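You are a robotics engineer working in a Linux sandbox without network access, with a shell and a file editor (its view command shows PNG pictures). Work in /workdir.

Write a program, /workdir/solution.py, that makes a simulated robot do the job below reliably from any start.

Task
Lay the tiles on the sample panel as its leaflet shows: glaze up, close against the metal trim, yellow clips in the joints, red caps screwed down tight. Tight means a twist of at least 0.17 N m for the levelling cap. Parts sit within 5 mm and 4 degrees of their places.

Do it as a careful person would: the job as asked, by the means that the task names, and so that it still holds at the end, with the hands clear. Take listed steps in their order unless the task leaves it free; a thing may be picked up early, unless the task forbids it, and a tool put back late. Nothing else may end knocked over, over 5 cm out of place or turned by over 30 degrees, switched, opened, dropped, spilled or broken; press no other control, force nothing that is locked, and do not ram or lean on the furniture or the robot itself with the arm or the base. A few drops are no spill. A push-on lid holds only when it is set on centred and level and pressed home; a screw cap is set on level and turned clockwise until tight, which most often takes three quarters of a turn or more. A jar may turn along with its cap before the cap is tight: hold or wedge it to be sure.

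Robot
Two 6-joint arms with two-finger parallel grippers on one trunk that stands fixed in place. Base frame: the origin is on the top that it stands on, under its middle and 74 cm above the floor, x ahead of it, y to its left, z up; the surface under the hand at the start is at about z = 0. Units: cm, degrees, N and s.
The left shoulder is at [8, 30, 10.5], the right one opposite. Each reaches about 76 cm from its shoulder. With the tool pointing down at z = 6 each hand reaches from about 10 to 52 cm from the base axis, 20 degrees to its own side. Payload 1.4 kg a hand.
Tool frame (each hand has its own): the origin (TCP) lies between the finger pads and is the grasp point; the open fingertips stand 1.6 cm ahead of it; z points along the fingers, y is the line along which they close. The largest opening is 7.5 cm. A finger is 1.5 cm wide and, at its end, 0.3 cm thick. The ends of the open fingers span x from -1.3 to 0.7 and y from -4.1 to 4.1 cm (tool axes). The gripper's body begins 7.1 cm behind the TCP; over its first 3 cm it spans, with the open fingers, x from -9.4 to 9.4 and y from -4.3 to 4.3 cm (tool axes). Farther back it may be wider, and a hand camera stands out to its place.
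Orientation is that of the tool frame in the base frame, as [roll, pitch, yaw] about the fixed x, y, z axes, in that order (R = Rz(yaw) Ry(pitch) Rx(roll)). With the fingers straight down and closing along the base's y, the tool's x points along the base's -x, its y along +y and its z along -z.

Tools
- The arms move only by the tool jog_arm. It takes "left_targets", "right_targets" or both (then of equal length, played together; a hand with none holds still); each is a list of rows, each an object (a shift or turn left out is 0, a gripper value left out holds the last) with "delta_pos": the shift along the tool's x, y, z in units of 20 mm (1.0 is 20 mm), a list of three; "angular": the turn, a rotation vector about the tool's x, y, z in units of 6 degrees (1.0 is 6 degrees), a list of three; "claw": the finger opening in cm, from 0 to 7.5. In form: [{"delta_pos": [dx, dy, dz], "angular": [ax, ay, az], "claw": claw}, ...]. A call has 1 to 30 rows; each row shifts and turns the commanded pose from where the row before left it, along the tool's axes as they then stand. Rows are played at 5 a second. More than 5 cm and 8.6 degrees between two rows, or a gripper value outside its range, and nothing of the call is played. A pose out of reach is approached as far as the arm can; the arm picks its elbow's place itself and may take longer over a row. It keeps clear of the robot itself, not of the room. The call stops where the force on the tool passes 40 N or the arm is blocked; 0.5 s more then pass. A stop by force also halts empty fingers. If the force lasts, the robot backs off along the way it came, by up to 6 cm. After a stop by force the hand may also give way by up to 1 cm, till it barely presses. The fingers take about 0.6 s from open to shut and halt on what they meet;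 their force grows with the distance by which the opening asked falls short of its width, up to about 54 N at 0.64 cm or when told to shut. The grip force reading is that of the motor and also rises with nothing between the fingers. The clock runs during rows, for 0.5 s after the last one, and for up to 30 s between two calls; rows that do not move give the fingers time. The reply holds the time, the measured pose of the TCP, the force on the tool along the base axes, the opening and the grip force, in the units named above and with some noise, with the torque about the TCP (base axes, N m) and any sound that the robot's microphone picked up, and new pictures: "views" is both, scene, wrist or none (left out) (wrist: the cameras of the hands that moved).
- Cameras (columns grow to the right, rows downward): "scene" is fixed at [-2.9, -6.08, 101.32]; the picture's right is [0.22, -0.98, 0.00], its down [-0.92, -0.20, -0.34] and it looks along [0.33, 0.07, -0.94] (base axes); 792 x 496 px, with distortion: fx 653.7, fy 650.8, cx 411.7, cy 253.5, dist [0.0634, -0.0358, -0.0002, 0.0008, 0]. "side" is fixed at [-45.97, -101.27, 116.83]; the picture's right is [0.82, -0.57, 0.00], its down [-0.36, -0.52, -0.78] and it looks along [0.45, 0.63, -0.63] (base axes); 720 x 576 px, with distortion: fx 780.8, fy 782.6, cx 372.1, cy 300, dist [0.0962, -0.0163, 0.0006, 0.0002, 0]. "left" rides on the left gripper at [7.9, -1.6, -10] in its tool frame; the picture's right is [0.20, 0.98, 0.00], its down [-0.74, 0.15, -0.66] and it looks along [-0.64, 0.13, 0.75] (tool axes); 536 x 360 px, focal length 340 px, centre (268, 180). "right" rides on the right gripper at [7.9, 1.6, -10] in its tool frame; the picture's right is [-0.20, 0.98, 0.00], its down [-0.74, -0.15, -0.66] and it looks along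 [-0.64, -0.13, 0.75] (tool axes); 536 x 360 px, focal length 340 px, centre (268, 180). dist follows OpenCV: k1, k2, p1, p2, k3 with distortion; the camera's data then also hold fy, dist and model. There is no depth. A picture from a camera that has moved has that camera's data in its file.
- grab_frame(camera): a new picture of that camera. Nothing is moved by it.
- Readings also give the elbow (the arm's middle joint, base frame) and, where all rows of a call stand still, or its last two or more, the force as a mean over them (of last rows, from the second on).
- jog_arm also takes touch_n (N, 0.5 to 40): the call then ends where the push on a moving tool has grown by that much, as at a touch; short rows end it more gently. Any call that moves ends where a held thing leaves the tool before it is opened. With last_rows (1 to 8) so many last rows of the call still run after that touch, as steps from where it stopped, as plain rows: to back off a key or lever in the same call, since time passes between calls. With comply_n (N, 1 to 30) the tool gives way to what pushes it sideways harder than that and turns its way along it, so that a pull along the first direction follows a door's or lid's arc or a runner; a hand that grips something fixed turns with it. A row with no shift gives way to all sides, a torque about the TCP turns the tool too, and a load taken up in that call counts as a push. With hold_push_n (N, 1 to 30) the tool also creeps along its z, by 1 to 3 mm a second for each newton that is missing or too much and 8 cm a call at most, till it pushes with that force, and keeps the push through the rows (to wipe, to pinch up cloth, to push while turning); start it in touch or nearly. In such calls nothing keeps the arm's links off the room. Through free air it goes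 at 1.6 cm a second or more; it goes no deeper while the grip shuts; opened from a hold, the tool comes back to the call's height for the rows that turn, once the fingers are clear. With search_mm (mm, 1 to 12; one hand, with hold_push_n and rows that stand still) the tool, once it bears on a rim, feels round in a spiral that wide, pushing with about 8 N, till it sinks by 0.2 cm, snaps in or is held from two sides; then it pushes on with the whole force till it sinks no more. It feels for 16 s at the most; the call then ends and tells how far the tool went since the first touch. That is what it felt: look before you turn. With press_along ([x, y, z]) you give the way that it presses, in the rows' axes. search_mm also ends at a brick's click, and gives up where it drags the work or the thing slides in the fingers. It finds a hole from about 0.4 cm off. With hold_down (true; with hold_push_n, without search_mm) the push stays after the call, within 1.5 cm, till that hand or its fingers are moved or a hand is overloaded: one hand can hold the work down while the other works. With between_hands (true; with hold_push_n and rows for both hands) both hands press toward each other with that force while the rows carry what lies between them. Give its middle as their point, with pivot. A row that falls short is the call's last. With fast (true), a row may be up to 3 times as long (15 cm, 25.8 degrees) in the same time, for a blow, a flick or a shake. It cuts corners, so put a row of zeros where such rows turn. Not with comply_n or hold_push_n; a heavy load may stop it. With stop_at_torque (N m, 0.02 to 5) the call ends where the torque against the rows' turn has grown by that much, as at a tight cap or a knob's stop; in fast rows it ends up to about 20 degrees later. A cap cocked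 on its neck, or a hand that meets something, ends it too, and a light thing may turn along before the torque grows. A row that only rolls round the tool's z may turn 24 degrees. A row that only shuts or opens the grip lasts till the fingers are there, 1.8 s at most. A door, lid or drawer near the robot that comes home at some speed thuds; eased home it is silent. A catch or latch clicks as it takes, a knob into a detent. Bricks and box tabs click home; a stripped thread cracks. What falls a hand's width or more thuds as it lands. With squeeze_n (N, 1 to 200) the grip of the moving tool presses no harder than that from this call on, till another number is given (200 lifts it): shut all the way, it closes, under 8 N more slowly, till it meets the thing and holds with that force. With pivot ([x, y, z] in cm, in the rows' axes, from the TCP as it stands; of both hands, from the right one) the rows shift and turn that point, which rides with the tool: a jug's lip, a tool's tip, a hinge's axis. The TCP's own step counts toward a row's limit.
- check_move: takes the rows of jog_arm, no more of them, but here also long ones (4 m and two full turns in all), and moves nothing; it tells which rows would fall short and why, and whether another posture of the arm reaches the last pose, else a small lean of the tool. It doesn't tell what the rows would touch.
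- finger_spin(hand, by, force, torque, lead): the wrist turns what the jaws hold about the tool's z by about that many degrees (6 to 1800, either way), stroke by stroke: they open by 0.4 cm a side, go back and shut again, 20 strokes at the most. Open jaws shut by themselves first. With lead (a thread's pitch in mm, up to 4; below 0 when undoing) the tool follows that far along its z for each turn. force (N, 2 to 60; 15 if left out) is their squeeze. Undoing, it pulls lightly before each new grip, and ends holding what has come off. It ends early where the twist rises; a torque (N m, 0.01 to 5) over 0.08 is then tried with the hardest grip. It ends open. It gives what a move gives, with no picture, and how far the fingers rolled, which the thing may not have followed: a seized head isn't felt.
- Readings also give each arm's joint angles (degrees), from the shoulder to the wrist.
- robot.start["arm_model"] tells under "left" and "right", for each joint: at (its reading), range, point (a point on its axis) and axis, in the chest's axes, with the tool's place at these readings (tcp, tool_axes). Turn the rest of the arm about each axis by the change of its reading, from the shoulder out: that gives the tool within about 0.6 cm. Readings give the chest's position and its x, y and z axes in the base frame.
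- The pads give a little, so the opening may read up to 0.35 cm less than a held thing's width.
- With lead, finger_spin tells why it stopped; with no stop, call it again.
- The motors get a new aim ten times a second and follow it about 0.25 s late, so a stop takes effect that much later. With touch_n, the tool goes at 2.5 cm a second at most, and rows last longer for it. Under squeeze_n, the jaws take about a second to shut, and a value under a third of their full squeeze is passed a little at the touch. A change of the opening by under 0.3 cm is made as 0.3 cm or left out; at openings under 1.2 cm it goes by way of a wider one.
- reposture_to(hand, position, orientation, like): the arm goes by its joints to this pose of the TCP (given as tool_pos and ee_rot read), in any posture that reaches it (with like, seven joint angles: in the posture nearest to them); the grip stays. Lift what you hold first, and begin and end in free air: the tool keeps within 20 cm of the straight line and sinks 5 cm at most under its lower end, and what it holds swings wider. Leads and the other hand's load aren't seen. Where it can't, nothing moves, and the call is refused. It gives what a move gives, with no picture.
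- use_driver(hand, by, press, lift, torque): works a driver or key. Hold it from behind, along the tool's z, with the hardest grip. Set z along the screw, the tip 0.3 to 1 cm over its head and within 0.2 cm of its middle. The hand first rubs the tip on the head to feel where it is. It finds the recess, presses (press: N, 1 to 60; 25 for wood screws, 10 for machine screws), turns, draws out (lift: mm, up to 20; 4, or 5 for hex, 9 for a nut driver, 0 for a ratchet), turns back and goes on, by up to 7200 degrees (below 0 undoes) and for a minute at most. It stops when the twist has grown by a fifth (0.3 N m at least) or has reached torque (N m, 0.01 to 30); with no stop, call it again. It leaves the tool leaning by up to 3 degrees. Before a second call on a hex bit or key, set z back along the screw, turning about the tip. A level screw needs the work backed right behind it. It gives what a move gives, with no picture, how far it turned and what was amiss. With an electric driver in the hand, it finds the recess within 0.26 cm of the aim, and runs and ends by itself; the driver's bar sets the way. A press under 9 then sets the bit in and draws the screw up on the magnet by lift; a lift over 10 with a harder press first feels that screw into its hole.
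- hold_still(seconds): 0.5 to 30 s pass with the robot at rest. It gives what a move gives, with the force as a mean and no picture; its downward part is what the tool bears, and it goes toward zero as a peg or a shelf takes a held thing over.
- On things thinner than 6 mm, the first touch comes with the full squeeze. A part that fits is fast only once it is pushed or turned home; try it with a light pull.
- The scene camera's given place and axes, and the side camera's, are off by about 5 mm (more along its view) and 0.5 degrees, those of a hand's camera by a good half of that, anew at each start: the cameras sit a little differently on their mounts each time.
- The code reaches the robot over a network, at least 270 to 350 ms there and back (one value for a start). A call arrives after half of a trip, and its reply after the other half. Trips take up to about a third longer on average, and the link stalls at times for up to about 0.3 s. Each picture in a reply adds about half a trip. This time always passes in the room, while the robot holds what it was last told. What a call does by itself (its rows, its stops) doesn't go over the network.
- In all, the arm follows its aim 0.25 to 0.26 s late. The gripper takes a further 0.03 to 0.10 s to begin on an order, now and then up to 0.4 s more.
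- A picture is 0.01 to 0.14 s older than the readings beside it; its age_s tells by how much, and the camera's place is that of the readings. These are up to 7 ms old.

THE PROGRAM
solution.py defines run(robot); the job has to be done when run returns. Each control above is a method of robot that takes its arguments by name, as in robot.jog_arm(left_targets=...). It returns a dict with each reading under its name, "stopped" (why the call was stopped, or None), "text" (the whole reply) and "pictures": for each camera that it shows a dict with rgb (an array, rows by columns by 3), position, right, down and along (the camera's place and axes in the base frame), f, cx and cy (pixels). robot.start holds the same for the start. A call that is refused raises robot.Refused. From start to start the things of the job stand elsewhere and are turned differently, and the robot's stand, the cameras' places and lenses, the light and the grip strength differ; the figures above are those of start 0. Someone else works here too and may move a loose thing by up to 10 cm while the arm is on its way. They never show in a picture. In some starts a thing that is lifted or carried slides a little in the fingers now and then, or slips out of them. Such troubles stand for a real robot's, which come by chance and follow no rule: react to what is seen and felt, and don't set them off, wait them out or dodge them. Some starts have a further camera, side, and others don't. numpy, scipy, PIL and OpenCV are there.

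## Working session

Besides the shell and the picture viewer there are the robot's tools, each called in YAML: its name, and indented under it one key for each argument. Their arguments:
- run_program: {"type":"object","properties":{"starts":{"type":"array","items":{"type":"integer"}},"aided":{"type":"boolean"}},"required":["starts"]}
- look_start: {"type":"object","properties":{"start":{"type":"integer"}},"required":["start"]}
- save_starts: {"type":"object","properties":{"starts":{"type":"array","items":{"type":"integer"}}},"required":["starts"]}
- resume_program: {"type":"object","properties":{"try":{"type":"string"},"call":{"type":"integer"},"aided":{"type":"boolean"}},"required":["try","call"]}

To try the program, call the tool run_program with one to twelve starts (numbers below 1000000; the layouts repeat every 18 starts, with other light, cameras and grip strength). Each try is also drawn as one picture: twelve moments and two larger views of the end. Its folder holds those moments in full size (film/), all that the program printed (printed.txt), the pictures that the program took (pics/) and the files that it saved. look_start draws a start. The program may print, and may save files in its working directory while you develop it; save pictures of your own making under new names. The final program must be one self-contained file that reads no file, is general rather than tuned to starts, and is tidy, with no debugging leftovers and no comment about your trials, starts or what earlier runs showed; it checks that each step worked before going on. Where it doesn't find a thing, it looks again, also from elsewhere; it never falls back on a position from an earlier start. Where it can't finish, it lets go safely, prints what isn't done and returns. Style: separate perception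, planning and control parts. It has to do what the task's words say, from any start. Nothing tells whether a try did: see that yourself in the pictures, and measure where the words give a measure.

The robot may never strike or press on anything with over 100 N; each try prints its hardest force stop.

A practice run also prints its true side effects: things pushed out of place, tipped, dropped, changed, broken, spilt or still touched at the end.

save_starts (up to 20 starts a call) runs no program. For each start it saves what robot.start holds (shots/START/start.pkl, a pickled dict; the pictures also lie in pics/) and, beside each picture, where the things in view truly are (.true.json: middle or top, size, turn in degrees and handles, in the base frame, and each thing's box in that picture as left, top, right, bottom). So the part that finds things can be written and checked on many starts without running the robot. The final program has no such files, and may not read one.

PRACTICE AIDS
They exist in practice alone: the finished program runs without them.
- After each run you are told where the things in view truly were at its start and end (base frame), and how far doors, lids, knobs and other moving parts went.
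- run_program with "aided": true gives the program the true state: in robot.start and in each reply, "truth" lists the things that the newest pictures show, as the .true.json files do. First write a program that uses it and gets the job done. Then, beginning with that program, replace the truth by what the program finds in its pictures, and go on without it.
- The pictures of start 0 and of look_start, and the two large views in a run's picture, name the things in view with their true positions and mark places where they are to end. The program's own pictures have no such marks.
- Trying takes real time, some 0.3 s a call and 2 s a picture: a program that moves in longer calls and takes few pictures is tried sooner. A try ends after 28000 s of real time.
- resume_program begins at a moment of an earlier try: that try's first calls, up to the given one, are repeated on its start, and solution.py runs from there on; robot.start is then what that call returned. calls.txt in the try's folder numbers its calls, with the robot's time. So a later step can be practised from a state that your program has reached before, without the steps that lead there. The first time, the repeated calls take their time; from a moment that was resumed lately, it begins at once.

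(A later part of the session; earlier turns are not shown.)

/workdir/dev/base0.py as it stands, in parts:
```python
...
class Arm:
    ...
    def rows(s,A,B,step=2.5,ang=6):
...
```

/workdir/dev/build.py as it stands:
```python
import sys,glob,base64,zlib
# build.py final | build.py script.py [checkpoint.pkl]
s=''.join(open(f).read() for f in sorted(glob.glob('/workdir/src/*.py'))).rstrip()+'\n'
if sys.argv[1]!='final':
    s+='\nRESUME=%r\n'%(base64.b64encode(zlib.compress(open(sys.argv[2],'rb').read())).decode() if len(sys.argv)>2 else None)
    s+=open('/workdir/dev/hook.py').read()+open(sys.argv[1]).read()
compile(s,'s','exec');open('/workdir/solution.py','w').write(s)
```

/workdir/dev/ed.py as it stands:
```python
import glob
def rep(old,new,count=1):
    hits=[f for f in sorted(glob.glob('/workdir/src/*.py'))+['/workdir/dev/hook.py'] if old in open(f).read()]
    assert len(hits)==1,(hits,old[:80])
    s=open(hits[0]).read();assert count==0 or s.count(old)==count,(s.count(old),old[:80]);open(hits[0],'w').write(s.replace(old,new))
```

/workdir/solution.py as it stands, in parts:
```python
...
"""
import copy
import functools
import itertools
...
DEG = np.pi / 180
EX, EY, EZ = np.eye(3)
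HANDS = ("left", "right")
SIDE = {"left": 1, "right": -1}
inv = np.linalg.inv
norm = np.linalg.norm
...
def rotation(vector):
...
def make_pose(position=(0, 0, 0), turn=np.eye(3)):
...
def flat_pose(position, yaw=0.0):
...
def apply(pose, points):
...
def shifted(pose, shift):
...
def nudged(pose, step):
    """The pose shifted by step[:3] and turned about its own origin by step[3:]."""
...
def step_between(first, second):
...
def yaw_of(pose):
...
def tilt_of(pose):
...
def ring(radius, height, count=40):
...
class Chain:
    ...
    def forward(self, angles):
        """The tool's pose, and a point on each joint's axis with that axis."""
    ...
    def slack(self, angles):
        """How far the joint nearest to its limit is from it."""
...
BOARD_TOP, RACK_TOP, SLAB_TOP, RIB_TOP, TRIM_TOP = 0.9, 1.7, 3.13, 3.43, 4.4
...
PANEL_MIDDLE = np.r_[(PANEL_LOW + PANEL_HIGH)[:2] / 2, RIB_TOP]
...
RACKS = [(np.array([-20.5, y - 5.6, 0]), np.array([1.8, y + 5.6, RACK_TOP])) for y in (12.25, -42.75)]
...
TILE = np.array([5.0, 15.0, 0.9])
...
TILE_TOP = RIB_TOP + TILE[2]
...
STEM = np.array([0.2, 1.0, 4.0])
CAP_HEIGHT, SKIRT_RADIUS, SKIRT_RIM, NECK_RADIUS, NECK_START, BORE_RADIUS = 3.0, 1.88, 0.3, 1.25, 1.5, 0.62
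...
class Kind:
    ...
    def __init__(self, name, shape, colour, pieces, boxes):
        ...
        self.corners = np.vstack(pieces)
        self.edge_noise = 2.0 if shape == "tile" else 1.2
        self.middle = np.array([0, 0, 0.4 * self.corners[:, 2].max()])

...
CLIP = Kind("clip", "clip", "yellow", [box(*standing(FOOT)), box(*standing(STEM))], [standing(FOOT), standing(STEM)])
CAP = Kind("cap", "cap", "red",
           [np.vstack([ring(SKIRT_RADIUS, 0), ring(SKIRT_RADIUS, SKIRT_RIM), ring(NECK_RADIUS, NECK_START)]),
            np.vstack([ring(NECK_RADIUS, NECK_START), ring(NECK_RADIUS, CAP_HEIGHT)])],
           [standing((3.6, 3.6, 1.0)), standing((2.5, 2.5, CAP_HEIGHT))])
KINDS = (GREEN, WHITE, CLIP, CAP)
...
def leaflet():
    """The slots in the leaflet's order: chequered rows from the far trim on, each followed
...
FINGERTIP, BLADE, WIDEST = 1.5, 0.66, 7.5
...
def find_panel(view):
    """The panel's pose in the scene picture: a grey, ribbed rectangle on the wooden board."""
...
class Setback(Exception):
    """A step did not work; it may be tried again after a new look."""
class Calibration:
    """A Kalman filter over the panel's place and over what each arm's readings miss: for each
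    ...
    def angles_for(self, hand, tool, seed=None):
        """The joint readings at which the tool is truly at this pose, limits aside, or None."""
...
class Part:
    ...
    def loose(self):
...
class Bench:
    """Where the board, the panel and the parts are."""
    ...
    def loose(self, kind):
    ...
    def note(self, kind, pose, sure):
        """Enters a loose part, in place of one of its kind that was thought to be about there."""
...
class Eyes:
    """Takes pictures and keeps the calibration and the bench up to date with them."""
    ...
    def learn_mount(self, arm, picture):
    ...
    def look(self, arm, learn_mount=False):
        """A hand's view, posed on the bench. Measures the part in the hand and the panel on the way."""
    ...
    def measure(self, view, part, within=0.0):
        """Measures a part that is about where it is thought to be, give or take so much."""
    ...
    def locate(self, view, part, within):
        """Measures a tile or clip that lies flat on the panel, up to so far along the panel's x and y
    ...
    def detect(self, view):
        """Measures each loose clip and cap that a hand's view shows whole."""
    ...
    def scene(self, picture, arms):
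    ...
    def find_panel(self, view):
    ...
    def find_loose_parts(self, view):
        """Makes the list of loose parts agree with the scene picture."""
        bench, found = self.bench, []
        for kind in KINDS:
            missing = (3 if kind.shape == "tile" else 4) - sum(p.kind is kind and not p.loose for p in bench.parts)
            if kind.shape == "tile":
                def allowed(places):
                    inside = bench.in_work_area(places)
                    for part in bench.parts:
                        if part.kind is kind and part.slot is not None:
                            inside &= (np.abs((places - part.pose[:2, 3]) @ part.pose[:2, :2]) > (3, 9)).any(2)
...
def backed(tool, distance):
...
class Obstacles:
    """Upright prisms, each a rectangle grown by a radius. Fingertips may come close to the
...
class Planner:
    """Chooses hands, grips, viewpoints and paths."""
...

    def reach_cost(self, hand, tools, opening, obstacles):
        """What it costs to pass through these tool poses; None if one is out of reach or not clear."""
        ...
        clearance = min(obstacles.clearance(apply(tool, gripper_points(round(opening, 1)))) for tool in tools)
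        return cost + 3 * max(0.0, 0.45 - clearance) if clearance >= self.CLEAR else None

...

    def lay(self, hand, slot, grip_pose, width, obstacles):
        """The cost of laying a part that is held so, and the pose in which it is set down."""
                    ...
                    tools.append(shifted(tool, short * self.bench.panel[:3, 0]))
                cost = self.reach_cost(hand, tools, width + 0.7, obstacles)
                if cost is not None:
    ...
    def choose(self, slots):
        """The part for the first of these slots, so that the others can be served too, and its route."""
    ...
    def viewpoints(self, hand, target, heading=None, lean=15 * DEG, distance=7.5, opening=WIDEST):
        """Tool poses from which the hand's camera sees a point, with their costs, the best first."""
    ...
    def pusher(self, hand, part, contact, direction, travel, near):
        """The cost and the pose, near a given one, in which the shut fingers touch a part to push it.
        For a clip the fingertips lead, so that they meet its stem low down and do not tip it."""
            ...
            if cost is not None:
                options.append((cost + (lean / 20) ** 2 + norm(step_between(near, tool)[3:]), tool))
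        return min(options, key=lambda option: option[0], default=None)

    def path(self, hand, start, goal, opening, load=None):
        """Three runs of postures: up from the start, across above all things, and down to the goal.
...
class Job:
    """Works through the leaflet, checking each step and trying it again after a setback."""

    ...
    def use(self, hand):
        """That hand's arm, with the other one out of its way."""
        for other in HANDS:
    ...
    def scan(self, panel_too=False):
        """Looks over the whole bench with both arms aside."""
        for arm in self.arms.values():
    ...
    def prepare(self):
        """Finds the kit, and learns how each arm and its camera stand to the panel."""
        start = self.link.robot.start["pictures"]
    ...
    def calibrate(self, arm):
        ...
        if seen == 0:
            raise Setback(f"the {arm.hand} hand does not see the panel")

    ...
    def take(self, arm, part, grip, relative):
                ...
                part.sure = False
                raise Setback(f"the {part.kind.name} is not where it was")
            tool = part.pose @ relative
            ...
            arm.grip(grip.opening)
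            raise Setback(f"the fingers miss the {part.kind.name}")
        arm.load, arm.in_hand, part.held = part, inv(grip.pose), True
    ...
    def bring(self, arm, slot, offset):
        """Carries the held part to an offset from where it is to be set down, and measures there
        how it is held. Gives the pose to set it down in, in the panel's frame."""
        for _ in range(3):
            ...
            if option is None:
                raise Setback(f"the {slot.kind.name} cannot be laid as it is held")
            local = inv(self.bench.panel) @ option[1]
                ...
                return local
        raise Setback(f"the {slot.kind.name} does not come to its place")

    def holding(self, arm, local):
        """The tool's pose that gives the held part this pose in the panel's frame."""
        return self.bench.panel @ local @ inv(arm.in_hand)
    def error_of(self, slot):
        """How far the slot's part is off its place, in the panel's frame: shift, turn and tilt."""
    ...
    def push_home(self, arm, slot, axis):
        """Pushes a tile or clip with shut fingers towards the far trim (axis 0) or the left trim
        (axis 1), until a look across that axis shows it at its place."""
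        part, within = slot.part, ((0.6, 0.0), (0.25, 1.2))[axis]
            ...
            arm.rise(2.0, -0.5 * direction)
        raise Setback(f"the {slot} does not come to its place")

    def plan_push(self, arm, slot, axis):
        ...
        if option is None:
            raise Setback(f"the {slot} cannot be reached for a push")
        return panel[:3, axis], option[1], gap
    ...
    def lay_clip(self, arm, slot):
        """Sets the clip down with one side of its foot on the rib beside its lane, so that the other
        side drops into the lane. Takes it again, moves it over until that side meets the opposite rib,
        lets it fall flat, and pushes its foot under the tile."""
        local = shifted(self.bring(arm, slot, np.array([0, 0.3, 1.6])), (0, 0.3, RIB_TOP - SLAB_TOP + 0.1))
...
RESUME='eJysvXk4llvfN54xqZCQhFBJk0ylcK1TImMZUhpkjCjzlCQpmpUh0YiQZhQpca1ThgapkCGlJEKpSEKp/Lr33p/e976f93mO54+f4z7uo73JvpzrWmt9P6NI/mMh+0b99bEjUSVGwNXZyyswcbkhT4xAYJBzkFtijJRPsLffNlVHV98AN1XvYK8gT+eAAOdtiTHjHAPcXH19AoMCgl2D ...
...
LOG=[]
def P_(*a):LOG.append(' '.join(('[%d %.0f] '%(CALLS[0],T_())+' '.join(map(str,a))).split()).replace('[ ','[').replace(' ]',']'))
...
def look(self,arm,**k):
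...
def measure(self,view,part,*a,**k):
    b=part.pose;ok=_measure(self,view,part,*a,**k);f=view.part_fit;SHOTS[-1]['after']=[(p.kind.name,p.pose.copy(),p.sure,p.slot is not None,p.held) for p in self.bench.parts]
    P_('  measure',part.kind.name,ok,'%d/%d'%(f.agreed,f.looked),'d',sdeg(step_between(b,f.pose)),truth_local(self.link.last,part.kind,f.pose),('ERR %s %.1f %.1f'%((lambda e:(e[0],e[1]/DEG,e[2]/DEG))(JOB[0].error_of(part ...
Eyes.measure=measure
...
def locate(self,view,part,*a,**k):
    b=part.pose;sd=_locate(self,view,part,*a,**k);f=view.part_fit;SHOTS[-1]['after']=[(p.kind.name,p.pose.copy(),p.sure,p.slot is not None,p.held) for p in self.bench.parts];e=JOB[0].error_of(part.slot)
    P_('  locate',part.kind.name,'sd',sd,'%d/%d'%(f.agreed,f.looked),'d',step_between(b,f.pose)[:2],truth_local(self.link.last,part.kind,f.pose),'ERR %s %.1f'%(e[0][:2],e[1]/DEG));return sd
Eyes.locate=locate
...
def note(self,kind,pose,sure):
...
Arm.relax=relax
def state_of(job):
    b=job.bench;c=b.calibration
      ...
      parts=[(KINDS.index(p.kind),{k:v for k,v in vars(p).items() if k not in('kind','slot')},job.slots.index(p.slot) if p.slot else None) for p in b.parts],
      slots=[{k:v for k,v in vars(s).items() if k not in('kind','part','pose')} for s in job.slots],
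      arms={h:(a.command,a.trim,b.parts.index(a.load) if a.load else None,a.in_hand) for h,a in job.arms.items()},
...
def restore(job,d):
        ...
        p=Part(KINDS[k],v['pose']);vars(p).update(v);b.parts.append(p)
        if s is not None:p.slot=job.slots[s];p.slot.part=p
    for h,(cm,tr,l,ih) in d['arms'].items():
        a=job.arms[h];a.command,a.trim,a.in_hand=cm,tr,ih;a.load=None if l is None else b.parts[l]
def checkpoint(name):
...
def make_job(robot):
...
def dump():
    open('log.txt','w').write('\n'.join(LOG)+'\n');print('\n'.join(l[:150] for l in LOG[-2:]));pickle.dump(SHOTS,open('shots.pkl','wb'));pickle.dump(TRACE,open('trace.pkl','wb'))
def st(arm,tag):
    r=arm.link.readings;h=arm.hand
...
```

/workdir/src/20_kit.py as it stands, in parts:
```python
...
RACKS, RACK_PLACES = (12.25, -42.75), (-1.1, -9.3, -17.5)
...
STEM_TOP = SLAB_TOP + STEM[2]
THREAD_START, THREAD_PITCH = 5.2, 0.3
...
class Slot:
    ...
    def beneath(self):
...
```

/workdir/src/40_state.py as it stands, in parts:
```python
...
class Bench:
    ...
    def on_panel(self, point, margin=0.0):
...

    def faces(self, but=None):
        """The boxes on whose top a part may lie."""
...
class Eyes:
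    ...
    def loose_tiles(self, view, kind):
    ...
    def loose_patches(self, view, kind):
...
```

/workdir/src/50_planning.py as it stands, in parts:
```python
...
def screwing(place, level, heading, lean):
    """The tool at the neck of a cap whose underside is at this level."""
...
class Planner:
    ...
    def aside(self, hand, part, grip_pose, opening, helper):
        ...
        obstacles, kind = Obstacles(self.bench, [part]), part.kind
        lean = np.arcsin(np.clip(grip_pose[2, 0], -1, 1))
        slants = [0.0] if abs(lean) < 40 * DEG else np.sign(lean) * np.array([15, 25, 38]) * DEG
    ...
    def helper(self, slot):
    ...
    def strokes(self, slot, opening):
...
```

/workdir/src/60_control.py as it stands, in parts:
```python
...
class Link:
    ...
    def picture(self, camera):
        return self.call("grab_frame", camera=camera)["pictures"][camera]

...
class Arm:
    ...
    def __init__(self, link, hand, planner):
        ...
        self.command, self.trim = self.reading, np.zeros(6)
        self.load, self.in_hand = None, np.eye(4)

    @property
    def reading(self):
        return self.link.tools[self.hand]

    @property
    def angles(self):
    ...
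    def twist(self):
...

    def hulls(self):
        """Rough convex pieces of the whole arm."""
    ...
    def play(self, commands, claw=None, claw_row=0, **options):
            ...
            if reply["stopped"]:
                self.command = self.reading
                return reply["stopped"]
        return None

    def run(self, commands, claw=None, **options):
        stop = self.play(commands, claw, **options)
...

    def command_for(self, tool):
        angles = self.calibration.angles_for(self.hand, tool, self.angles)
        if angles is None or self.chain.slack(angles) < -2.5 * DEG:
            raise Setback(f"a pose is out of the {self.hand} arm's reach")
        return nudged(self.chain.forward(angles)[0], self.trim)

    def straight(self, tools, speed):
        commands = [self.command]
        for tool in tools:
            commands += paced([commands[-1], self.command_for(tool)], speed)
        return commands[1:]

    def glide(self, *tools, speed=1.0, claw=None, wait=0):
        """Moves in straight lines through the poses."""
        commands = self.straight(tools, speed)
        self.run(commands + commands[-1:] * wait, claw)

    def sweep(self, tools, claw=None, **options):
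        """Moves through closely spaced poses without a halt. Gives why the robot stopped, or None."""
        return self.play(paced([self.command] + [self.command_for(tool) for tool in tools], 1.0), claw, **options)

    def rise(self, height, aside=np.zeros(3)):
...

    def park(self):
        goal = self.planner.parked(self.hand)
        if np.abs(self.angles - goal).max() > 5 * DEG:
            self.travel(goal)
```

```bash
cd /workdir; python - <<'E'
import sys; sys.path.insert(0,'/workdir/dev')
from ed import rep
rep("lean = np.arcsin(np.clip(grip_pose[2, 0], -1, 1))","lean = -np.arcsin(np.clip(grip_pose[2, 0], -1, 1))")
rep('''    def command_for(self, tool):
        angles = self.calibration.angles_for(self.hand, tool, self.angles)
        if angles is None or self.chain.slack(angles) < -2.5 * DEG:
            raise Setback(f"a pose is out of the {self.hand} arm's reach")
        return nudged(self.chain.forward(angles)[0], self.trim)

    def straight(self, tools, speed):
        commands = [self.command]
        for tool in tools:
            commands += paced([commands[-1], self.command_for(tool)], speed)
        return commands[1:]

    def glide(self, *tools, speed=1.0, claw=None, wait=0):
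        """Moves in straight lines through the poses."""
        commands = self.straight(tools, speed)
        self.run(commands + commands[-1:] * wait, claw)
''','''    def commands_for(self, tools):
        angles = self.angles
        for tool in tools:
            angles = self.calibration.angles_for(self.hand, tool, angles)
            if angles is None or self.chain.slack(angles) < -2.5 * DEG:
                raise Setback(f"a pose is out of the {self.hand} arm's reach")
            yield nudged(self.chain.forward(angles)[0], self.trim)

    def glide(self, *tools, speed=1.0, claw=None, wait=0):
        """Moves in straight lines through the poses, and stays for so many rows."""
        commands = [self.command]
        for command in self.commands_for(tools):
            commands += paced([commands[-1], command], speed)
        self.run(commands[1:] + commands[-1:] * wait, claw)
''')
rep('''        """Moves through closely spaced poses without a halt. Gives why the robot stopped, or None."""
        return self.play(paced([self.command] + [self.command_for(tool) for tool in tools], 1.0), claw, **options)
''','''        """Moves through closely spaced poses without a halt. Gives why the robot stopped, or None."""
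        return self.play(paced([self.command, *self.commands_for(tools)], 1.0), claw, **options)
''')
rep('''                self.command = self.reading
''','''                self.command = self.reading
                if self.load is not None and "left the tool" in reply["stopped"]:
                    self.let_go(sure=False)
''')
rep('''    def run(self, commands, claw=None, **options):''','''    def let_go(self, sure):
        """Notes that the load is no longer in the hand."""
        part, self.load = self.load, None
        part.pose, part.held, part.sure = self.tool @ self.in_hand, False, sure

    def run(self, commands, claw=None, **options):''')
rep('''    def park(self):
        goal = self.planner.parked(self.hand)
        if np.abs(self.angles - goal).max() > 5 * DEG:
            self.travel(goal)
''','''    def park(self):
        if not self.parked:
            self.travel(self.planner.parked(self.hand))
''')
rep('''    def hulls(self):''','''    @property
    def parked(self):
        return np.abs(self.angles - self.planner.parked(self.hand)).max() < 5 * DEG

    def hulls(self):''')
rep('''        self.load, self.in_hand = None, np.eye(4)
''','''        self.load, self.in_hand, self.taken_at = None, np.eye(4), None
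''')
rep('''        bench, found = self.bench, []
        for kind in KINDS:
            missing = (3 if kind.shape == "tile" else 4) - sum(p.kind is kind and not p.loose for p in bench.parts)
            poses = self.loose_tiles(view, kind) if kind.shape == "tile" else self.loose_patches(view, kind)
            found += [bench.note(kind, pose, False) for pose in itertools.islice(poses, missing + (kind.shape != "tile"))]
        bench.parts = [part for part in bench.parts if part in found or not part.loose]
''','''        bench, found = self.bench, []
        for kind in KINDS:
            missing = kind.count - sum(part.kind is kind and not part.loose for part in bench.parts)
            poses = self.loose_tiles(view, kind) if kind.shape == "tile" else self.loose_patches(view, kind)
            seen = [bench.note(kind, pose, False) for pose in itertools.islice(poses, missing + (kind.shape != "tile"))]
            found += seen + [part for part in bench.loose(kind) if part not in seen][:max(0, missing - len(set(seen)))]
        bench.parts = [part for part in bench.parts if part in found or not part.loose]
''')
rep('''        self.edge_noise = 2.0 if shape == "tile" else 1.2
''','''        self.count, self.edge_noise = (3, 2.0) if shape == "tile" else (4, 1.2)
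''')
rep('''import copy
import functools''','''import contextlib
import copy
import functools''')
E
cat > src/70_job.py <<'E'
# ======================================================================================
# The job
# ======================================================================================

class Job:
    """Works through the leaflet, checking each step and trying it again after a setback."""

    ATTEMPTS = 8
    TIGHT, TIGHT_ENOUGH = 0.38, 0.27
    AROUND_CAP = 2 * NECK_RADIUS + 1.8

    def __init__(self, robot):
        self.link = Link(robot)
        self.bench = Bench(Calibration(robot.start))
        self.planner, self.eyes = Planner(self.bench), Eyes(self.link, self.bench)
        self.arms = {hand: Arm(self.link, hand, self.planner) for hand in HANDS}
        self.slots, self.upset = leaflet(), False

    # ---- The whole ----

    def work(self):
        self.persist(self.prepare)
        for slot in self.slots:
            self.persist(self.fill, slot)

    def persist(self, step, *arguments):
        for _ in range(self.ATTEMPTS):
            try:
                if self.upset:
                    self.recover()
                return step(*arguments)
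            except Setback as setback:
                print(f"Setback: {setback}.")
                self.upset = True
        raise Setback("a step fails again and again")

    def fill(self, slot):
        set_down, finish = {"tile": (self.lay_tile, self.align_tile), "clip": (self.lay_clip, self.slide_clip),
                            "cap": (self.lay_cap, self.tighten)}[slot.kind.shape]
        arm = None if slot.part is not None else self.fetch(slot)
        if arm is not None:
            set_down(arm, slot)
        finish(slot)
        slot.done = True

    def recover(self):
        for arm in self.arms.values():
            self.free(arm)
        self.scan()
        self.upset = False

    def free(self, arm):
        """Gets a hand empty and clear of the work, whatever it was doing."""
        if arm.parked:
            return
        arm.relax()
        if arm.load is None and arm.opening > 1:
            arm.grip(min(arm.opening + 0.8, WIDEST))
        arm.rise(2.5)
        arm.command = arm.reading
        if arm.load is not None and arm.load.kind is not CLIP and arm.opening < 0.6:
            arm.let_go(sure=False)
        if arm.load is not None:
            with contextlib.suppress(Setback):
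                self.eyes.look(arm)
            self.put_aside(arm, arm.hand)

    def leave(self):
        """Ends with both hands empty and away from the work."""
        for arm in self.arms.values():
            for _ in range(3):
                with contextlib.suppress(Setback):
                    self.free(arm)
                    arm.park()

    # ---- Looking ----

    def use(self, hand):
        """That hand's arm, with the other one out of its way."""
        for other in HANDS:
            if other != hand:
                self.arms[other].park()
        return self.arms[hand]

    def scan(self, anew=False):
        """Looks over the whole bench with both arms aside."""
        for arm in self.arms.values():
            arm.park()
        view = self.eyes.scene(self.link.picture("scene"), self.arms.values())
        self.eyes.find_panel(view, anew)
        if anew:
            self.bench.board = self.bench.panel
        self.eyes.find_loose_parts(view)

    def prepare(self):
        """Finds the kit, and learns how each arm and its camera stand to the panel."""
        start = self.link.robot.start["pictures"]
        self.eyes.find_panel(self.eyes.scene(start["scene"], self.arms.values()), anew=True)
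        self.bench.board = self.bench.panel
        for hand, arm in self.arms.items():
            self.eyes.learn_mount(arm, start[hand])
        self.scan(anew=True)
        for hand in ("right", "left"):
            self.calibrate(self.use(hand))

    def calibrate(self, arm):
        side, seen = SIDE[arm.hand], 0
        stations = [(-11, 5, -10, 15), (-9, 2, -70, 15), (-12, 8, 30, 0), (-13, 0, -35, 30), (-8, 9, 0, 15)]
        for x, y, heading, lean in stations:
            target = apply(self.bench.panel, (x, PANEL_MIDDLE[1] + side * y, RIB_TOP))
            options = self.planner.viewpoints(arm.hand, target, side * heading * DEG, lean * DEG, 9.0)
            if options:
                arm.go_to(options[0][1], claw=WIDEST if seen == 0 else 4.0 / seen)
                seen += self.eyes.look(arm, learn_mount=True).shows_panel
            if seen == 3:
                return
        if seen == 0:
            raise Setback(f"the {arm.hand} hand does not see the panel")

    def views_of(self, point, distance):
        """Views of a point from near by, each from another side."""
        options = sorted(((cost + 0.04 * norm(point - arm.chain.base) + 0.5 * arm.parked, arm.hand, tool)
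                          for arm in self.arms.values()
                          for cost, tool in self.planner.viewpoints(arm.hand, point, distance=distance)),
                         key=lambda option: option[0])
        while options:
            _, hand, tool = options[0]
            arm = self.use(hand)
            arm.go_to(tool, claw=WIDEST)
            view = self.eyes.look(arm)
            self.eyes.detect(view)
            yield view
            options = [option for option in options if norm(step_between(tool, option[2])[3:]) > 40 * DEG]

    def inspect(self, part):
        """Measures a part from near by, or strikes it off the list if it is not there."""
        for view in itertools.islice(self.views_of(part.middle, 7.5), 3):
            if part.sure or part.kind.shape == "tile" and self.eyes.measure(view, part):
                return
        self.bench.parts.remove(part)

    def survey(self, kind):
        """Measures the loose parts of a kind; tiles on their rack are measured as they are taken."""
        while doubtful := [part for part in self.bench.loose(kind) if not (part.sure or self.bench.on_rack(part))]:
            self.inspect(doubtful[0])
        if not self.bench.loose(kind):
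            raise Setback(f"no loose {kind.name} is found")

    # ---- Fetching a part ----

    def fetch(self, slot):
        """Takes a part for the slot into a hand that can lay it, and gives that arm; gives None if
        a part lies there already."""
        waiting = [slot] + [other for other in self.slots if other.kind is slot.kind and other.part is None and other is not slot]
        for _ in range(4):
            self.survey(slot.kind)
            for part in self.bench.loose(slot.kind):
                if self.planner.nearly_laid(slot, part):
                    slot.part, part.slot = part, slot
                    return None
            part, hand, grip, relative = self.planner.choose(waiting)
            if hand is not None:
                return self.take(self.use(hand), part, grip, relative)
            self.make_reachable(part, self.planner.helper(slot))
        raise Setback(f"no {slot.kind.name} can be brought to its place")

    def make_reachable(self, part, helper):
        """Stands a part up or hands it over by way of the bench, or else clears the room around it."""
        neighbours = sorted((other for other in self.bench.parts if other.loose and norm(other.middle - part.middle) < 9),
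                            key=lambda other: norm(other.middle - part.middle))
        for other in neighbours:
            if not other.sure:
                return self.inspect(other)
        for other in neighbours:
            detour = self.planner.detour(other, helper)
            if detour is not None:
                return self.put_aside(self.take(self.use(detour[0]), other, *detour[1:]), helper)
        raise Setback(f"a {part.kind.name} lies where no hand can take it")

    def take(self, arm, part, grip, relative):
        hover = backed(part.pose @ relative, Planner.HOVER)
        arm.go_to(hover, claw=grip.opening)
        for _ in range(3):
            if not self.eyes.measure(self.eyes.look(arm), part):
                part.sure = False
                raise Setback(f"the {part.kind.name} is not where it was")
            tool = part.pose @ relative
            hover = backed(tool, Planner.HOVER)
            if norm(step_between(arm.tool, hover)[:3]) < 1.5:
                break
            arm.go_to(hover)
        arm.glide(hover, backed(tool, 1.2))
        arm.correct()
        arm.glide(tool, speed=0.6)
        arm.settle(tool, 0.12, tries=1)
        arm.grip(0.0)
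        if not grip.width - 0.5 < arm.opening < grip.width + 0.4:
            part.sure = False
            arm.grip(grip.opening)
            raise Setback(f"the fingers miss the {part.kind.name}")
        arm.load, arm.in_hand, arm.taken_at, part.held = part, inv(grip.pose), tool, True
        away = -0.5 * self.bench.panel[:3, 0] * (part.kind is CLIP and self.bench.on_panel(part.middle))
        arm.glide(shifted(tool, away), shifted(tool, away + 1.5 * EZ), speed=0.6)
        self.eyes.look(arm)
        return arm

    def put_aside(self, arm, helper):
        """Sets the held part down upright in a free place, or else back where it was."""
        part, opening = arm.load, min(arm.opening + 1.5, WIDEST)
        pose = self.planner.aside(arm.hand, part, inv(arm.in_hand), opening, helper)
        tool = arm.taken_at if pose is None else pose @ inv(arm.in_hand)
        arm.go_to(shifted(tool, 2 * EZ))
        arm.glide(shifted(tool, 0.7 * EZ))
        arm.correct()
        arm.glide(shifted(tool, -0.2 * EZ), speed=0.3, wait=1)
        arm.relax()
        arm.let_go(sure=False)
        arm.grip(opening)
        arm.rise(3.0)

    def bring(self, arm, slot, offset):
        """Carries the held part to an offset from where it is to be set down, and measures there
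        how it is held. Gives the pose to set it down in, in the panel's frame."""
        local = None
        for _ in range(3):
            option = self.planner.lay(arm.hand, slot, inv(arm.in_hand), arm.opening, Obstacles(self.bench, slot.beneath()), 0.1)
            if option is None:
                raise Setback(f"the {slot.kind.name} cannot be laid as it is held")
            local, former = inv(self.bench.panel) @ option[1], local
            off = step_between(self.bench.panel @ shifted(local, offset), arm.load.pose)
            if former is not None and norm(off[:3]) < 1.0 and norm(off[3:]) < 6 * DEG:
                return local
            arm.go_to(self.holding(arm, shifted(local, offset)))
            self.eyes.look(arm)
        raise Setback(f"the {slot.kind.name} does not come to its place")

    def holding(self, arm, local):
        """The tool's pose that gives the held part this pose in the panel's frame."""
        return self.bench.panel @ local @ inv(arm.in_hand)

    def release(self, arm, slot, level, opening):
        """Lets go of a part that stands level in its slot, or short of it."""
        part = slot.part = arm.load
        arm.let_go(sure=True)
        part.pose, part.slot = flat_pose(np.r_[part.pose[:2, 3], level], yaw_of(part.pose)), slot
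        arm.grip(opening)

    def vacate(self, slot):
        """Counts the slot's part as loose again, and gives the setback to raise."""
        slot.part.slot, slot.part.sure, slot.part, slot.done = None, False, None, False
        return Setback(f"the {slot} is not seen where it was laid")

    # ---- Tiles ----

    def lay_tile(self, arm, slot):
        """Sets the tile down a finger's room short of its place."""
        local = self.bring(arm, slot, 1.6 * EZ)
        arm.correct()
        arm.glide(self.holding(arm, shifted(local, 0.4 * EZ)), speed=0.5)
        arm.settle(self.holding(arm, shifted(local, 0.4 * EZ)), 0.15, tries=1)
        arm.glide(self.holding(arm, shifted(local, -0.1 * EZ)), speed=0.3, wait=1)
        arm.relax()
        self.release(arm, slot, RIB_TOP, TILE[0] + 0.7)
        arm.rise(1.8)

    def align_tile(self, slot):
        for _ in range(2):
            self.push_home(slot, 0)
            self.push_home(slot, 1)
            shift, turn = self.bench.offset(slot, slot.part)
            if shift[0] > -0.25 and abs(turn) < 1.5 * DEG:
                return
        if shift[0] < -0.45 or abs(turn) > 3 * DEG:
            raise Setback(f"the {slot} lies askew")

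    def push_home(self, slot, axis):
        """Pushes a tile or clip with shut fingers towards the far trim (axis 0) or the left trim
        (axis 1), until a look across that axis shows it at its place."""
        part, within = slot.part, ((0.6, 0.3 * (slot.kind is CLIP), 0), (0.25, 1.2, 0))[axis]
        leads = (0.0, 0.7) if part.kind is CLIP else (0.35, (1.4, 1.7)[axis])
        extra, expected = 0.35 * (part.kind is CLIP or (slot.row, slot.column)[axis] == 0), None
        for tolerance in (0.12, 0.18, 0.24, 0.32, 0.38):
            arm, direction, touching, _ = self.plan_push(slot, axis, self.arms.values())
            self.use(arm.hand).go_to(shifted(touching, 2.5 * EZ - 0.6 * direction), claw=0.0)
            if self.eyes.locate(self.eyes.look(arm), part, within)[axis] > 0.08:
                raise self.vacate(slot)
            if part.kind is CLIP and abs(self.bench.offset(slot, part)[0][1]) > 0.3:
                raise self.vacate(slot)
            _, direction, touching, gap = self.plan_push(slot, axis, [arm])
            if gap < tolerance:
                return
            extra += 0.0 if expected is None else np.clip(gap - expected, 0, 0.3)
            arm.correct()
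            arm.glide(shifted(touching, 1.2 * EZ - 0.6 * direction), shifted(touching, -0.6 * direction), speed=0.7)
            arm.correct()
            expected = arm.advance(shifted(touching, (gap + extra) * direction), direction, *leads)
            part.pose = shifted(part.pose, min(-self.bench.offset(slot, part)[0][axis], gap + extra - expected) * direction)
            arm.rise(2.0, -0.5 * direction)
        raise Setback(f"the {slot} does not come to its place")

    def plan_push(self, slot, axis, arms):
        """The arm and direction of a push, the tool's pose at first touch, and the way to go from there.
        A tile that lies askew is pushed nearer to the end that lags."""
        part, panel = slot.part, self.bench.panel
        shift, turn = self.bench.offset(slot, part)
        gap, aside = -shift[axis], 0.0
        if part.kind.shape == "tile" and axis == 0 and abs(turn) > 0.8 * DEG:
            aside = np.clip(21 * turn / max(gap, 0.01), -5.5, 5.5)
        size = STEM if part.kind is CLIP else TILE
        contact = part.pose[:3, 3] + panel[:3, :3] @ rotation(turn * EZ) @ (aside * EY - np.eye(3)[axis] * size / 2)
        gap += aside * turn
        for arm in sorted(arms, key=lambda arm: arm.parked):
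            tool = self.planner.pusher(arm.hand, part, contact, panel[:3, axis], max(0.0, gap), arm.tool)
            if tool is not None:
                return arm, panel[:3, axis], tool, gap
        raise Setback(f"the {slot} cannot be reached for a push")

    # ---- Clips ----

    def lay_clip(self, arm, slot):
        """Sets the clip down with one side of its foot on the rib beside its lane, so that the other
        side drops into the lane. Takes it again, moves it over until that side meets the opposite rib,
        and lets it fall flat."""
        local = shifted(self.bring(arm, slot, np.array([0, 0.3, 1.6])), (0, 0.3, RIB_TOP - SLAB_TOP + 0.1))
        across, tool = self.bench.panel[:3, 1], self.holding(arm, local)
        arm.correct()
        arm.glide(tool, speed=0.4)
        arm.settle(tool, 0.12, tries=1)
        self.release(arm, slot, SLAB_TOP, 0.9)
        slot.part.pose = self.bench.panel @ make_pose((local[0, 3], *slot.pose[1:3, 3]))
        arm.grip(0.0)
        arm.glide(shifted(tool, -0.85 * across), shifted(tool, -0.45 * across), speed=0.25)
        arm.grip(1.4)
        arm.rise(3.2)

    def slide_clip(self, slot):
        self.push_home(slot, 0)

    # ---- Caps ----

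    def lay_cap(self, arm, slot):
        """Lowers the cap over the stem, circling a little if it catches, until it rests on the thread."""
        local = self.bring(arm, slot, (STEM_TOP - TILE_TOP + 0.9) * EZ)
        local[:2, 3] = (local + inv(self.bench.panel) @ slot.under.part.pose)[:2, 3] / 2

        def at(level):
            return self.holding(arm, shifted(local, (level - TILE_TOP) * EZ))

        arm.correct()
        arm.glide(at(STEM_TOP + 0.4), speed=0.5)
        arm.settle(at(STEM_TOP + 0.4))
        for level in np.linspace(STEM_TOP, THREAD_START - 0.3, 4)[1:]:
            for radius in (0.0, 0.3, 0.6):
                circle = [shifted(at(level), offset) for offset in ring(radius, 0, 6) if radius]
                arm.glide(*circle, at(level), speed=0.35, wait=1)
                if (arm.tool @ arm.in_hand)[2, 3] < max(level, THREAD_START) + 0.4:
                    break
            else:
                raise Setback("the cap does not go over the stem")
        arm.relax()
        self.release(arm, slot, THREAD_START, self.AROUND_CAP)

    def check_cap(self, arm, slot):
        """The level of a cap's underside, by a look at it."""
        if self.eyes.locate(self.eyes.look(arm), slot.part, (0.25, 0.25, 0.85)).max() > 0.3:
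            raise self.vacate(slot)
        if norm(self.bench.offset(slot, slot.part)[0][:2]) > 0.8:
            raise self.vacate(slot)
        return slot.part.pose[2, 3]

    def tighten(self, slot):
        """Screws the cap down stroke by stroke until the twist shows that it is tight."""
        hand, lean, headings = self.planner.strokes(slot, self.AROUND_CAP)
        arm = self.use(hand)
        arm.go_to(screwing(slot.part.pose[:3, 3], slot.part.pose[2, 3] + 0.3, headings[0], lean), claw=self.AROUND_CAP)
        level = np.clip(self.check_cap(arm, slot), TILE_TOP, THREAD_START)
        screw = Screwing(arm, slot.part.pose[:3, 3], level, lean, headings)
        peak, strained = 0.0, 0
        while peak < (self.TIGHT if strained < 3 else self.TIGHT_ENOUGH):
            if screw.turned > 4.5 * 360 * DEG:
                raise Setback(f"the {slot} does not become tight")
            screw.take_hold(self.AROUND_CAP)
            if screw.stroke():
                peak = max(peak, screw.strain(self.TIGHT))
                strained += peak > 0.15
            screw.ease_off(self.AROUND_CAP)
            slot.part.pose[2, 3] = screw.level
        if self.check_cap(arm, slot) > TILE_TOP + 0.45:
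            raise Setback(f"the {slot} binds above the tiles")
        arm.rise(2.0)


def run(robot):
    job = Job(robot)
    try:
        job.work()
    except Setback as setback:
        print(f"Giving up: {setback}.")
    job.leave()
    undone = [str(slot) for slot in job.slots if not slot.done]
    print("Not done: " + "; ".join(undone) + "." if undone else "All tiles, clips and caps are in place.")
E
cat >> src/60_control.py <<'E'
class Screwing:
    """Turns a cap clockwise about its stem, in strokes between the first and the last of some headings."""

    STEP = 3 * DEG

    def __init__(self, arm, place, level, lean, headings):
        self.arm, self.place, self.start_level, self.lean = arm, place, level, lean
        self.first, self.last = headings[0], headings[-1]
        self.heading, self.turned = self.first, 0.0

    @property
    def level(self):
        return max(TILE_TOP, self.start_level - THREAD_PITCH * self.turned / (2 * np.pi))

    def tool(self):
        return screwing(self.place, self.level - 0.05, self.heading, self.lean)

    def turn_to(self, heading, holding):
        """The tool's poses on the way to a heading; the cap follows if it is held."""
        for step in np.linspace(self.heading, heading, 2 + int(abs(heading - self.heading) / (10 * DEG)))[1:]:
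            self.heading, self.turned = step, self.turned + holding * (self.heading - step)
            yield self.tool()

    def take_hold(self, opening):
        stop = self.arm.sweep(self.turn_to(self.first, False), opening)
        if stop:
            raise Setback(f"the {self.arm.hand} arm stopped: {stop}")
        self.arm.correct(0.6)
        self.arm.settle(self.tool(), 0.12, tries=2)
        self.arm.grip(0.0)
        if abs(self.arm.opening - 2 * NECK_RADIUS) > 0.45:
            raise Setback("the fingers miss the cap")

    def stroke(self):
        """Turns to the end of the stroke. Tells whether the cap resisted on the way."""
        stop = self.arm.sweep(self.turn_to(self.last, True), stop_at_torque=0.14)
        if stop:
            short = (yaw_of(self.arm.tool @ inv(self.tool())) + np.pi / 2) % (2 * np.pi) - np.pi / 2
            self.heading, self.turned = self.heading + short, self.turned - short
        return bool(stop)

    def strain(self, twist):
        """Turns on in small steps until the twist is reached, the stroke ends or the cap proves to run
        freely. Gives the highest twist."""
        twists = [0.0]
        while self.heading > self.last and twists[-1] < twist and (len(twists) < 7 or max(twists[-6:]) > 0.12):
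            self.arm.glide(*self.turn_to(self.heading - self.STEP, True), wait=3)
            twists.append(self.arm.twist)
        if max(twists) > 0.12:
            self.arm.glide(*self.turn_to(self.heading + yaw_of(self.arm.reading @ inv(self.arm.command)) + self.STEP, False))
        return max(twists)

    def ease_off(self, opening):
        self.arm.grip(opening)


E
python - <<'E'
import sys; sys.path.insert(0,'/workdir/dev')
from ed import rep
rep('''    def faces(self, but=None):''','''    def on_rack(self, part):
        """Whether a tile lies squarely on a rack."""
        local = inv(self.board) @ part.pose
        return (part.kind.shape == "tile" and abs(local[0, 1]) < 0.12 and np.abs(local[1, 3] - np.array(RACKS)).min() < 1.5
                and np.abs(local[0, 3] - np.array(RACK_PLACES)).min() < 1.5)

    def offset(self, slot, part):
        """How far a part is off a slot, in the panel's frame: its shift and its turn."""
        local = inv(self.panel) @ part.pose
        return local[:3, 3] - slot.pose[:3, 3], (yaw_of(local) + np.pi / 2) % np.pi - np.pi / 2

    def faces(self, but=None):''')
rep('''    def lay(self, hand, slot, grip_pose, width, obstacles):''','''    def nearly_laid(self, slot, part):
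        """Whether a loose part lies so that it need only be pushed home or screwed down."""
        low, high, turn, tilt = {"tile": ((-3.5, -2.5, -0.2), (0.4, 0.4, 0.2), 8, 2),
                                 "clip": ((-5, -0.2, -0.1), (0.3, 0.2, 0.1), 5, 3),
                                 "cap": ((-0.7, -0.7, -0.4), (0.7, 0.7, 1.3), 180, 12)}[slot.kind.shape]
        shift, yaw = self.bench.offset(slot, part)
        return (shift > low).all() and (shift < high).all() and abs(yaw) < turn * DEG and tilt_of(part.pose) < tilt * DEG

    def lay(self, hand, slot, grip_pose, width, obstacles, clear=CLEAR):''')
rep("cost = self.reach_cost(hand, tools, width + 0.7, obstacles)","cost = self.reach_cost(hand, tools, width + 0.7, obstacles, clear)")
rep("def reach_cost(self, hand, tools, opening, obstacles):","def reach_cost(self, hand, tools, opening, obstacles, clear=CLEAR):")
rep("if clearance >= self.CLEAR else None","if clearance >= clear else None")
rep('''        """The cost and the pose, near a given one, in which''','''        """The pose, near a given one, in which''')
rep('''norm(step_between(near, tool)[3:]), tool))
        return min(options, key=lambda option: option[0], default=None)''','''norm(step_between(near, tool)[3:]), tool))
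        return min(options, key=lambda option: option[0])[1] if options else None''')
# hook
rep("('ERR %s %.1f %.1f'%((lambda e:(e[0],e[1]/DEG,e[2]/DEG))(JOB[0].error_of(part.slot))) if part.slot else ''))","'tilt %.0f'%(tilt_of(f.pose)/DEG))")
rep("e=JOB[0].error_of(part.slot)\n","e=JOB[0].bench.offset(part.slot,part)\n")
rep("'ERR %s %.1f'%(e[0][:2],e[1]/DEG)","'ERR %s %.1f'%(e[0][:3 if part.kind is CAP else 2],e[1]/DEG)")
rep("def state_of(job):",'''_print=print
def print(*a,**k):P_('PRINT',*a)
_strain=Screwing.strain
def strain(self,*a):
    h=self.heading;r=_strain(self,*a);P_('  strain from %.0f to %.0f turned %.0f peak %.2f'%(h/DEG,self.heading/DEG,self.turned/DEG,r));return r
Screwing.strain=strain
_fill=Job.fill
def fill(self,slot):
    _fill(self,slot);checkpoint(str(slot))
Job.fill=fill
_take=Job.take
def take(self,arm,part,grip,rel):
    P_('take',part.kind.name,arm.hand,part.pose[:3,3],'lean %.0f'%(-np.arcsin(grip.pose[2,0])/DEG),'w',grip.width);return _take(self,arm,part,grip,rel)
Job.take=take
_aside=Job.put_aside
def put_aside(self,arm,h):
    p=arm.load;_aside(self,arm,h);P_('put aside',p.kind.name,p.pose[:3,3],'tilt %.0f'%(tilt_of(p.pose)/DEG))
Job.put_aside=put_aside
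_flp=Eyes.find_loose_parts
def flp(self,view):
    _flp(self,view);P_('scan',' '.join('%s%s(%.0f,%.0f,%.1f)'%(p.kind.name[:2],'' if p.sure else '?',*p.pose[:3,3]) for p in self.bench.parts if p.loose))
Eyes.find_loose_parts=flp
def state_of(job):''')
rep("if k not in('kind','part','pose')}","if k not in('kind','part','pose','under')}")
rep("        if s is not None:p.slot=job.slots[s];p.slot.part=p\n","        if s is not None:p.slot=job.slots[s];p.slot.part=p;p.slot.done=d['slots'][s].get('done',True)\n")
rep("print('\\n'.join(l[:150] for l in LOG[-2:]))","_print('\\n'.join(l[:150] for l in LOG[-1:]))")
E
cat > dev/x1.py <<'E'
def run(robot):
    job=make_job(robot)
    try:
        try:
            if not RESUME:job.persist(job.prepare);checkpoint('prepared')
            for slot in job.slots:
                if not slot.done:job.persist(job.fill,slot)
        except Setback as s:print('Giving up',s)
        job.leave();print('done',sum(s.done for s in job.slots))
    except Exception:P_(traceback.format_exc())
    dump()
E
python - <<'E'
s=open('/workdir/dev/build.py').read()
s=s.replace("if sys.argv[1]!='final':","if sys.argv[1]=='final':s=''.join(l for l in s.splitlines(True) if '#dev' not in l)\nelse:")
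open('/workdir/dev/build.py','w').write(s)
E
python dev/build.py dev/x1.py runs/016_start0/ck_221.pkl; python -m pyflakes solution.py 2>&1 | head
```

```text
python3.13: No module named pyflakes
```

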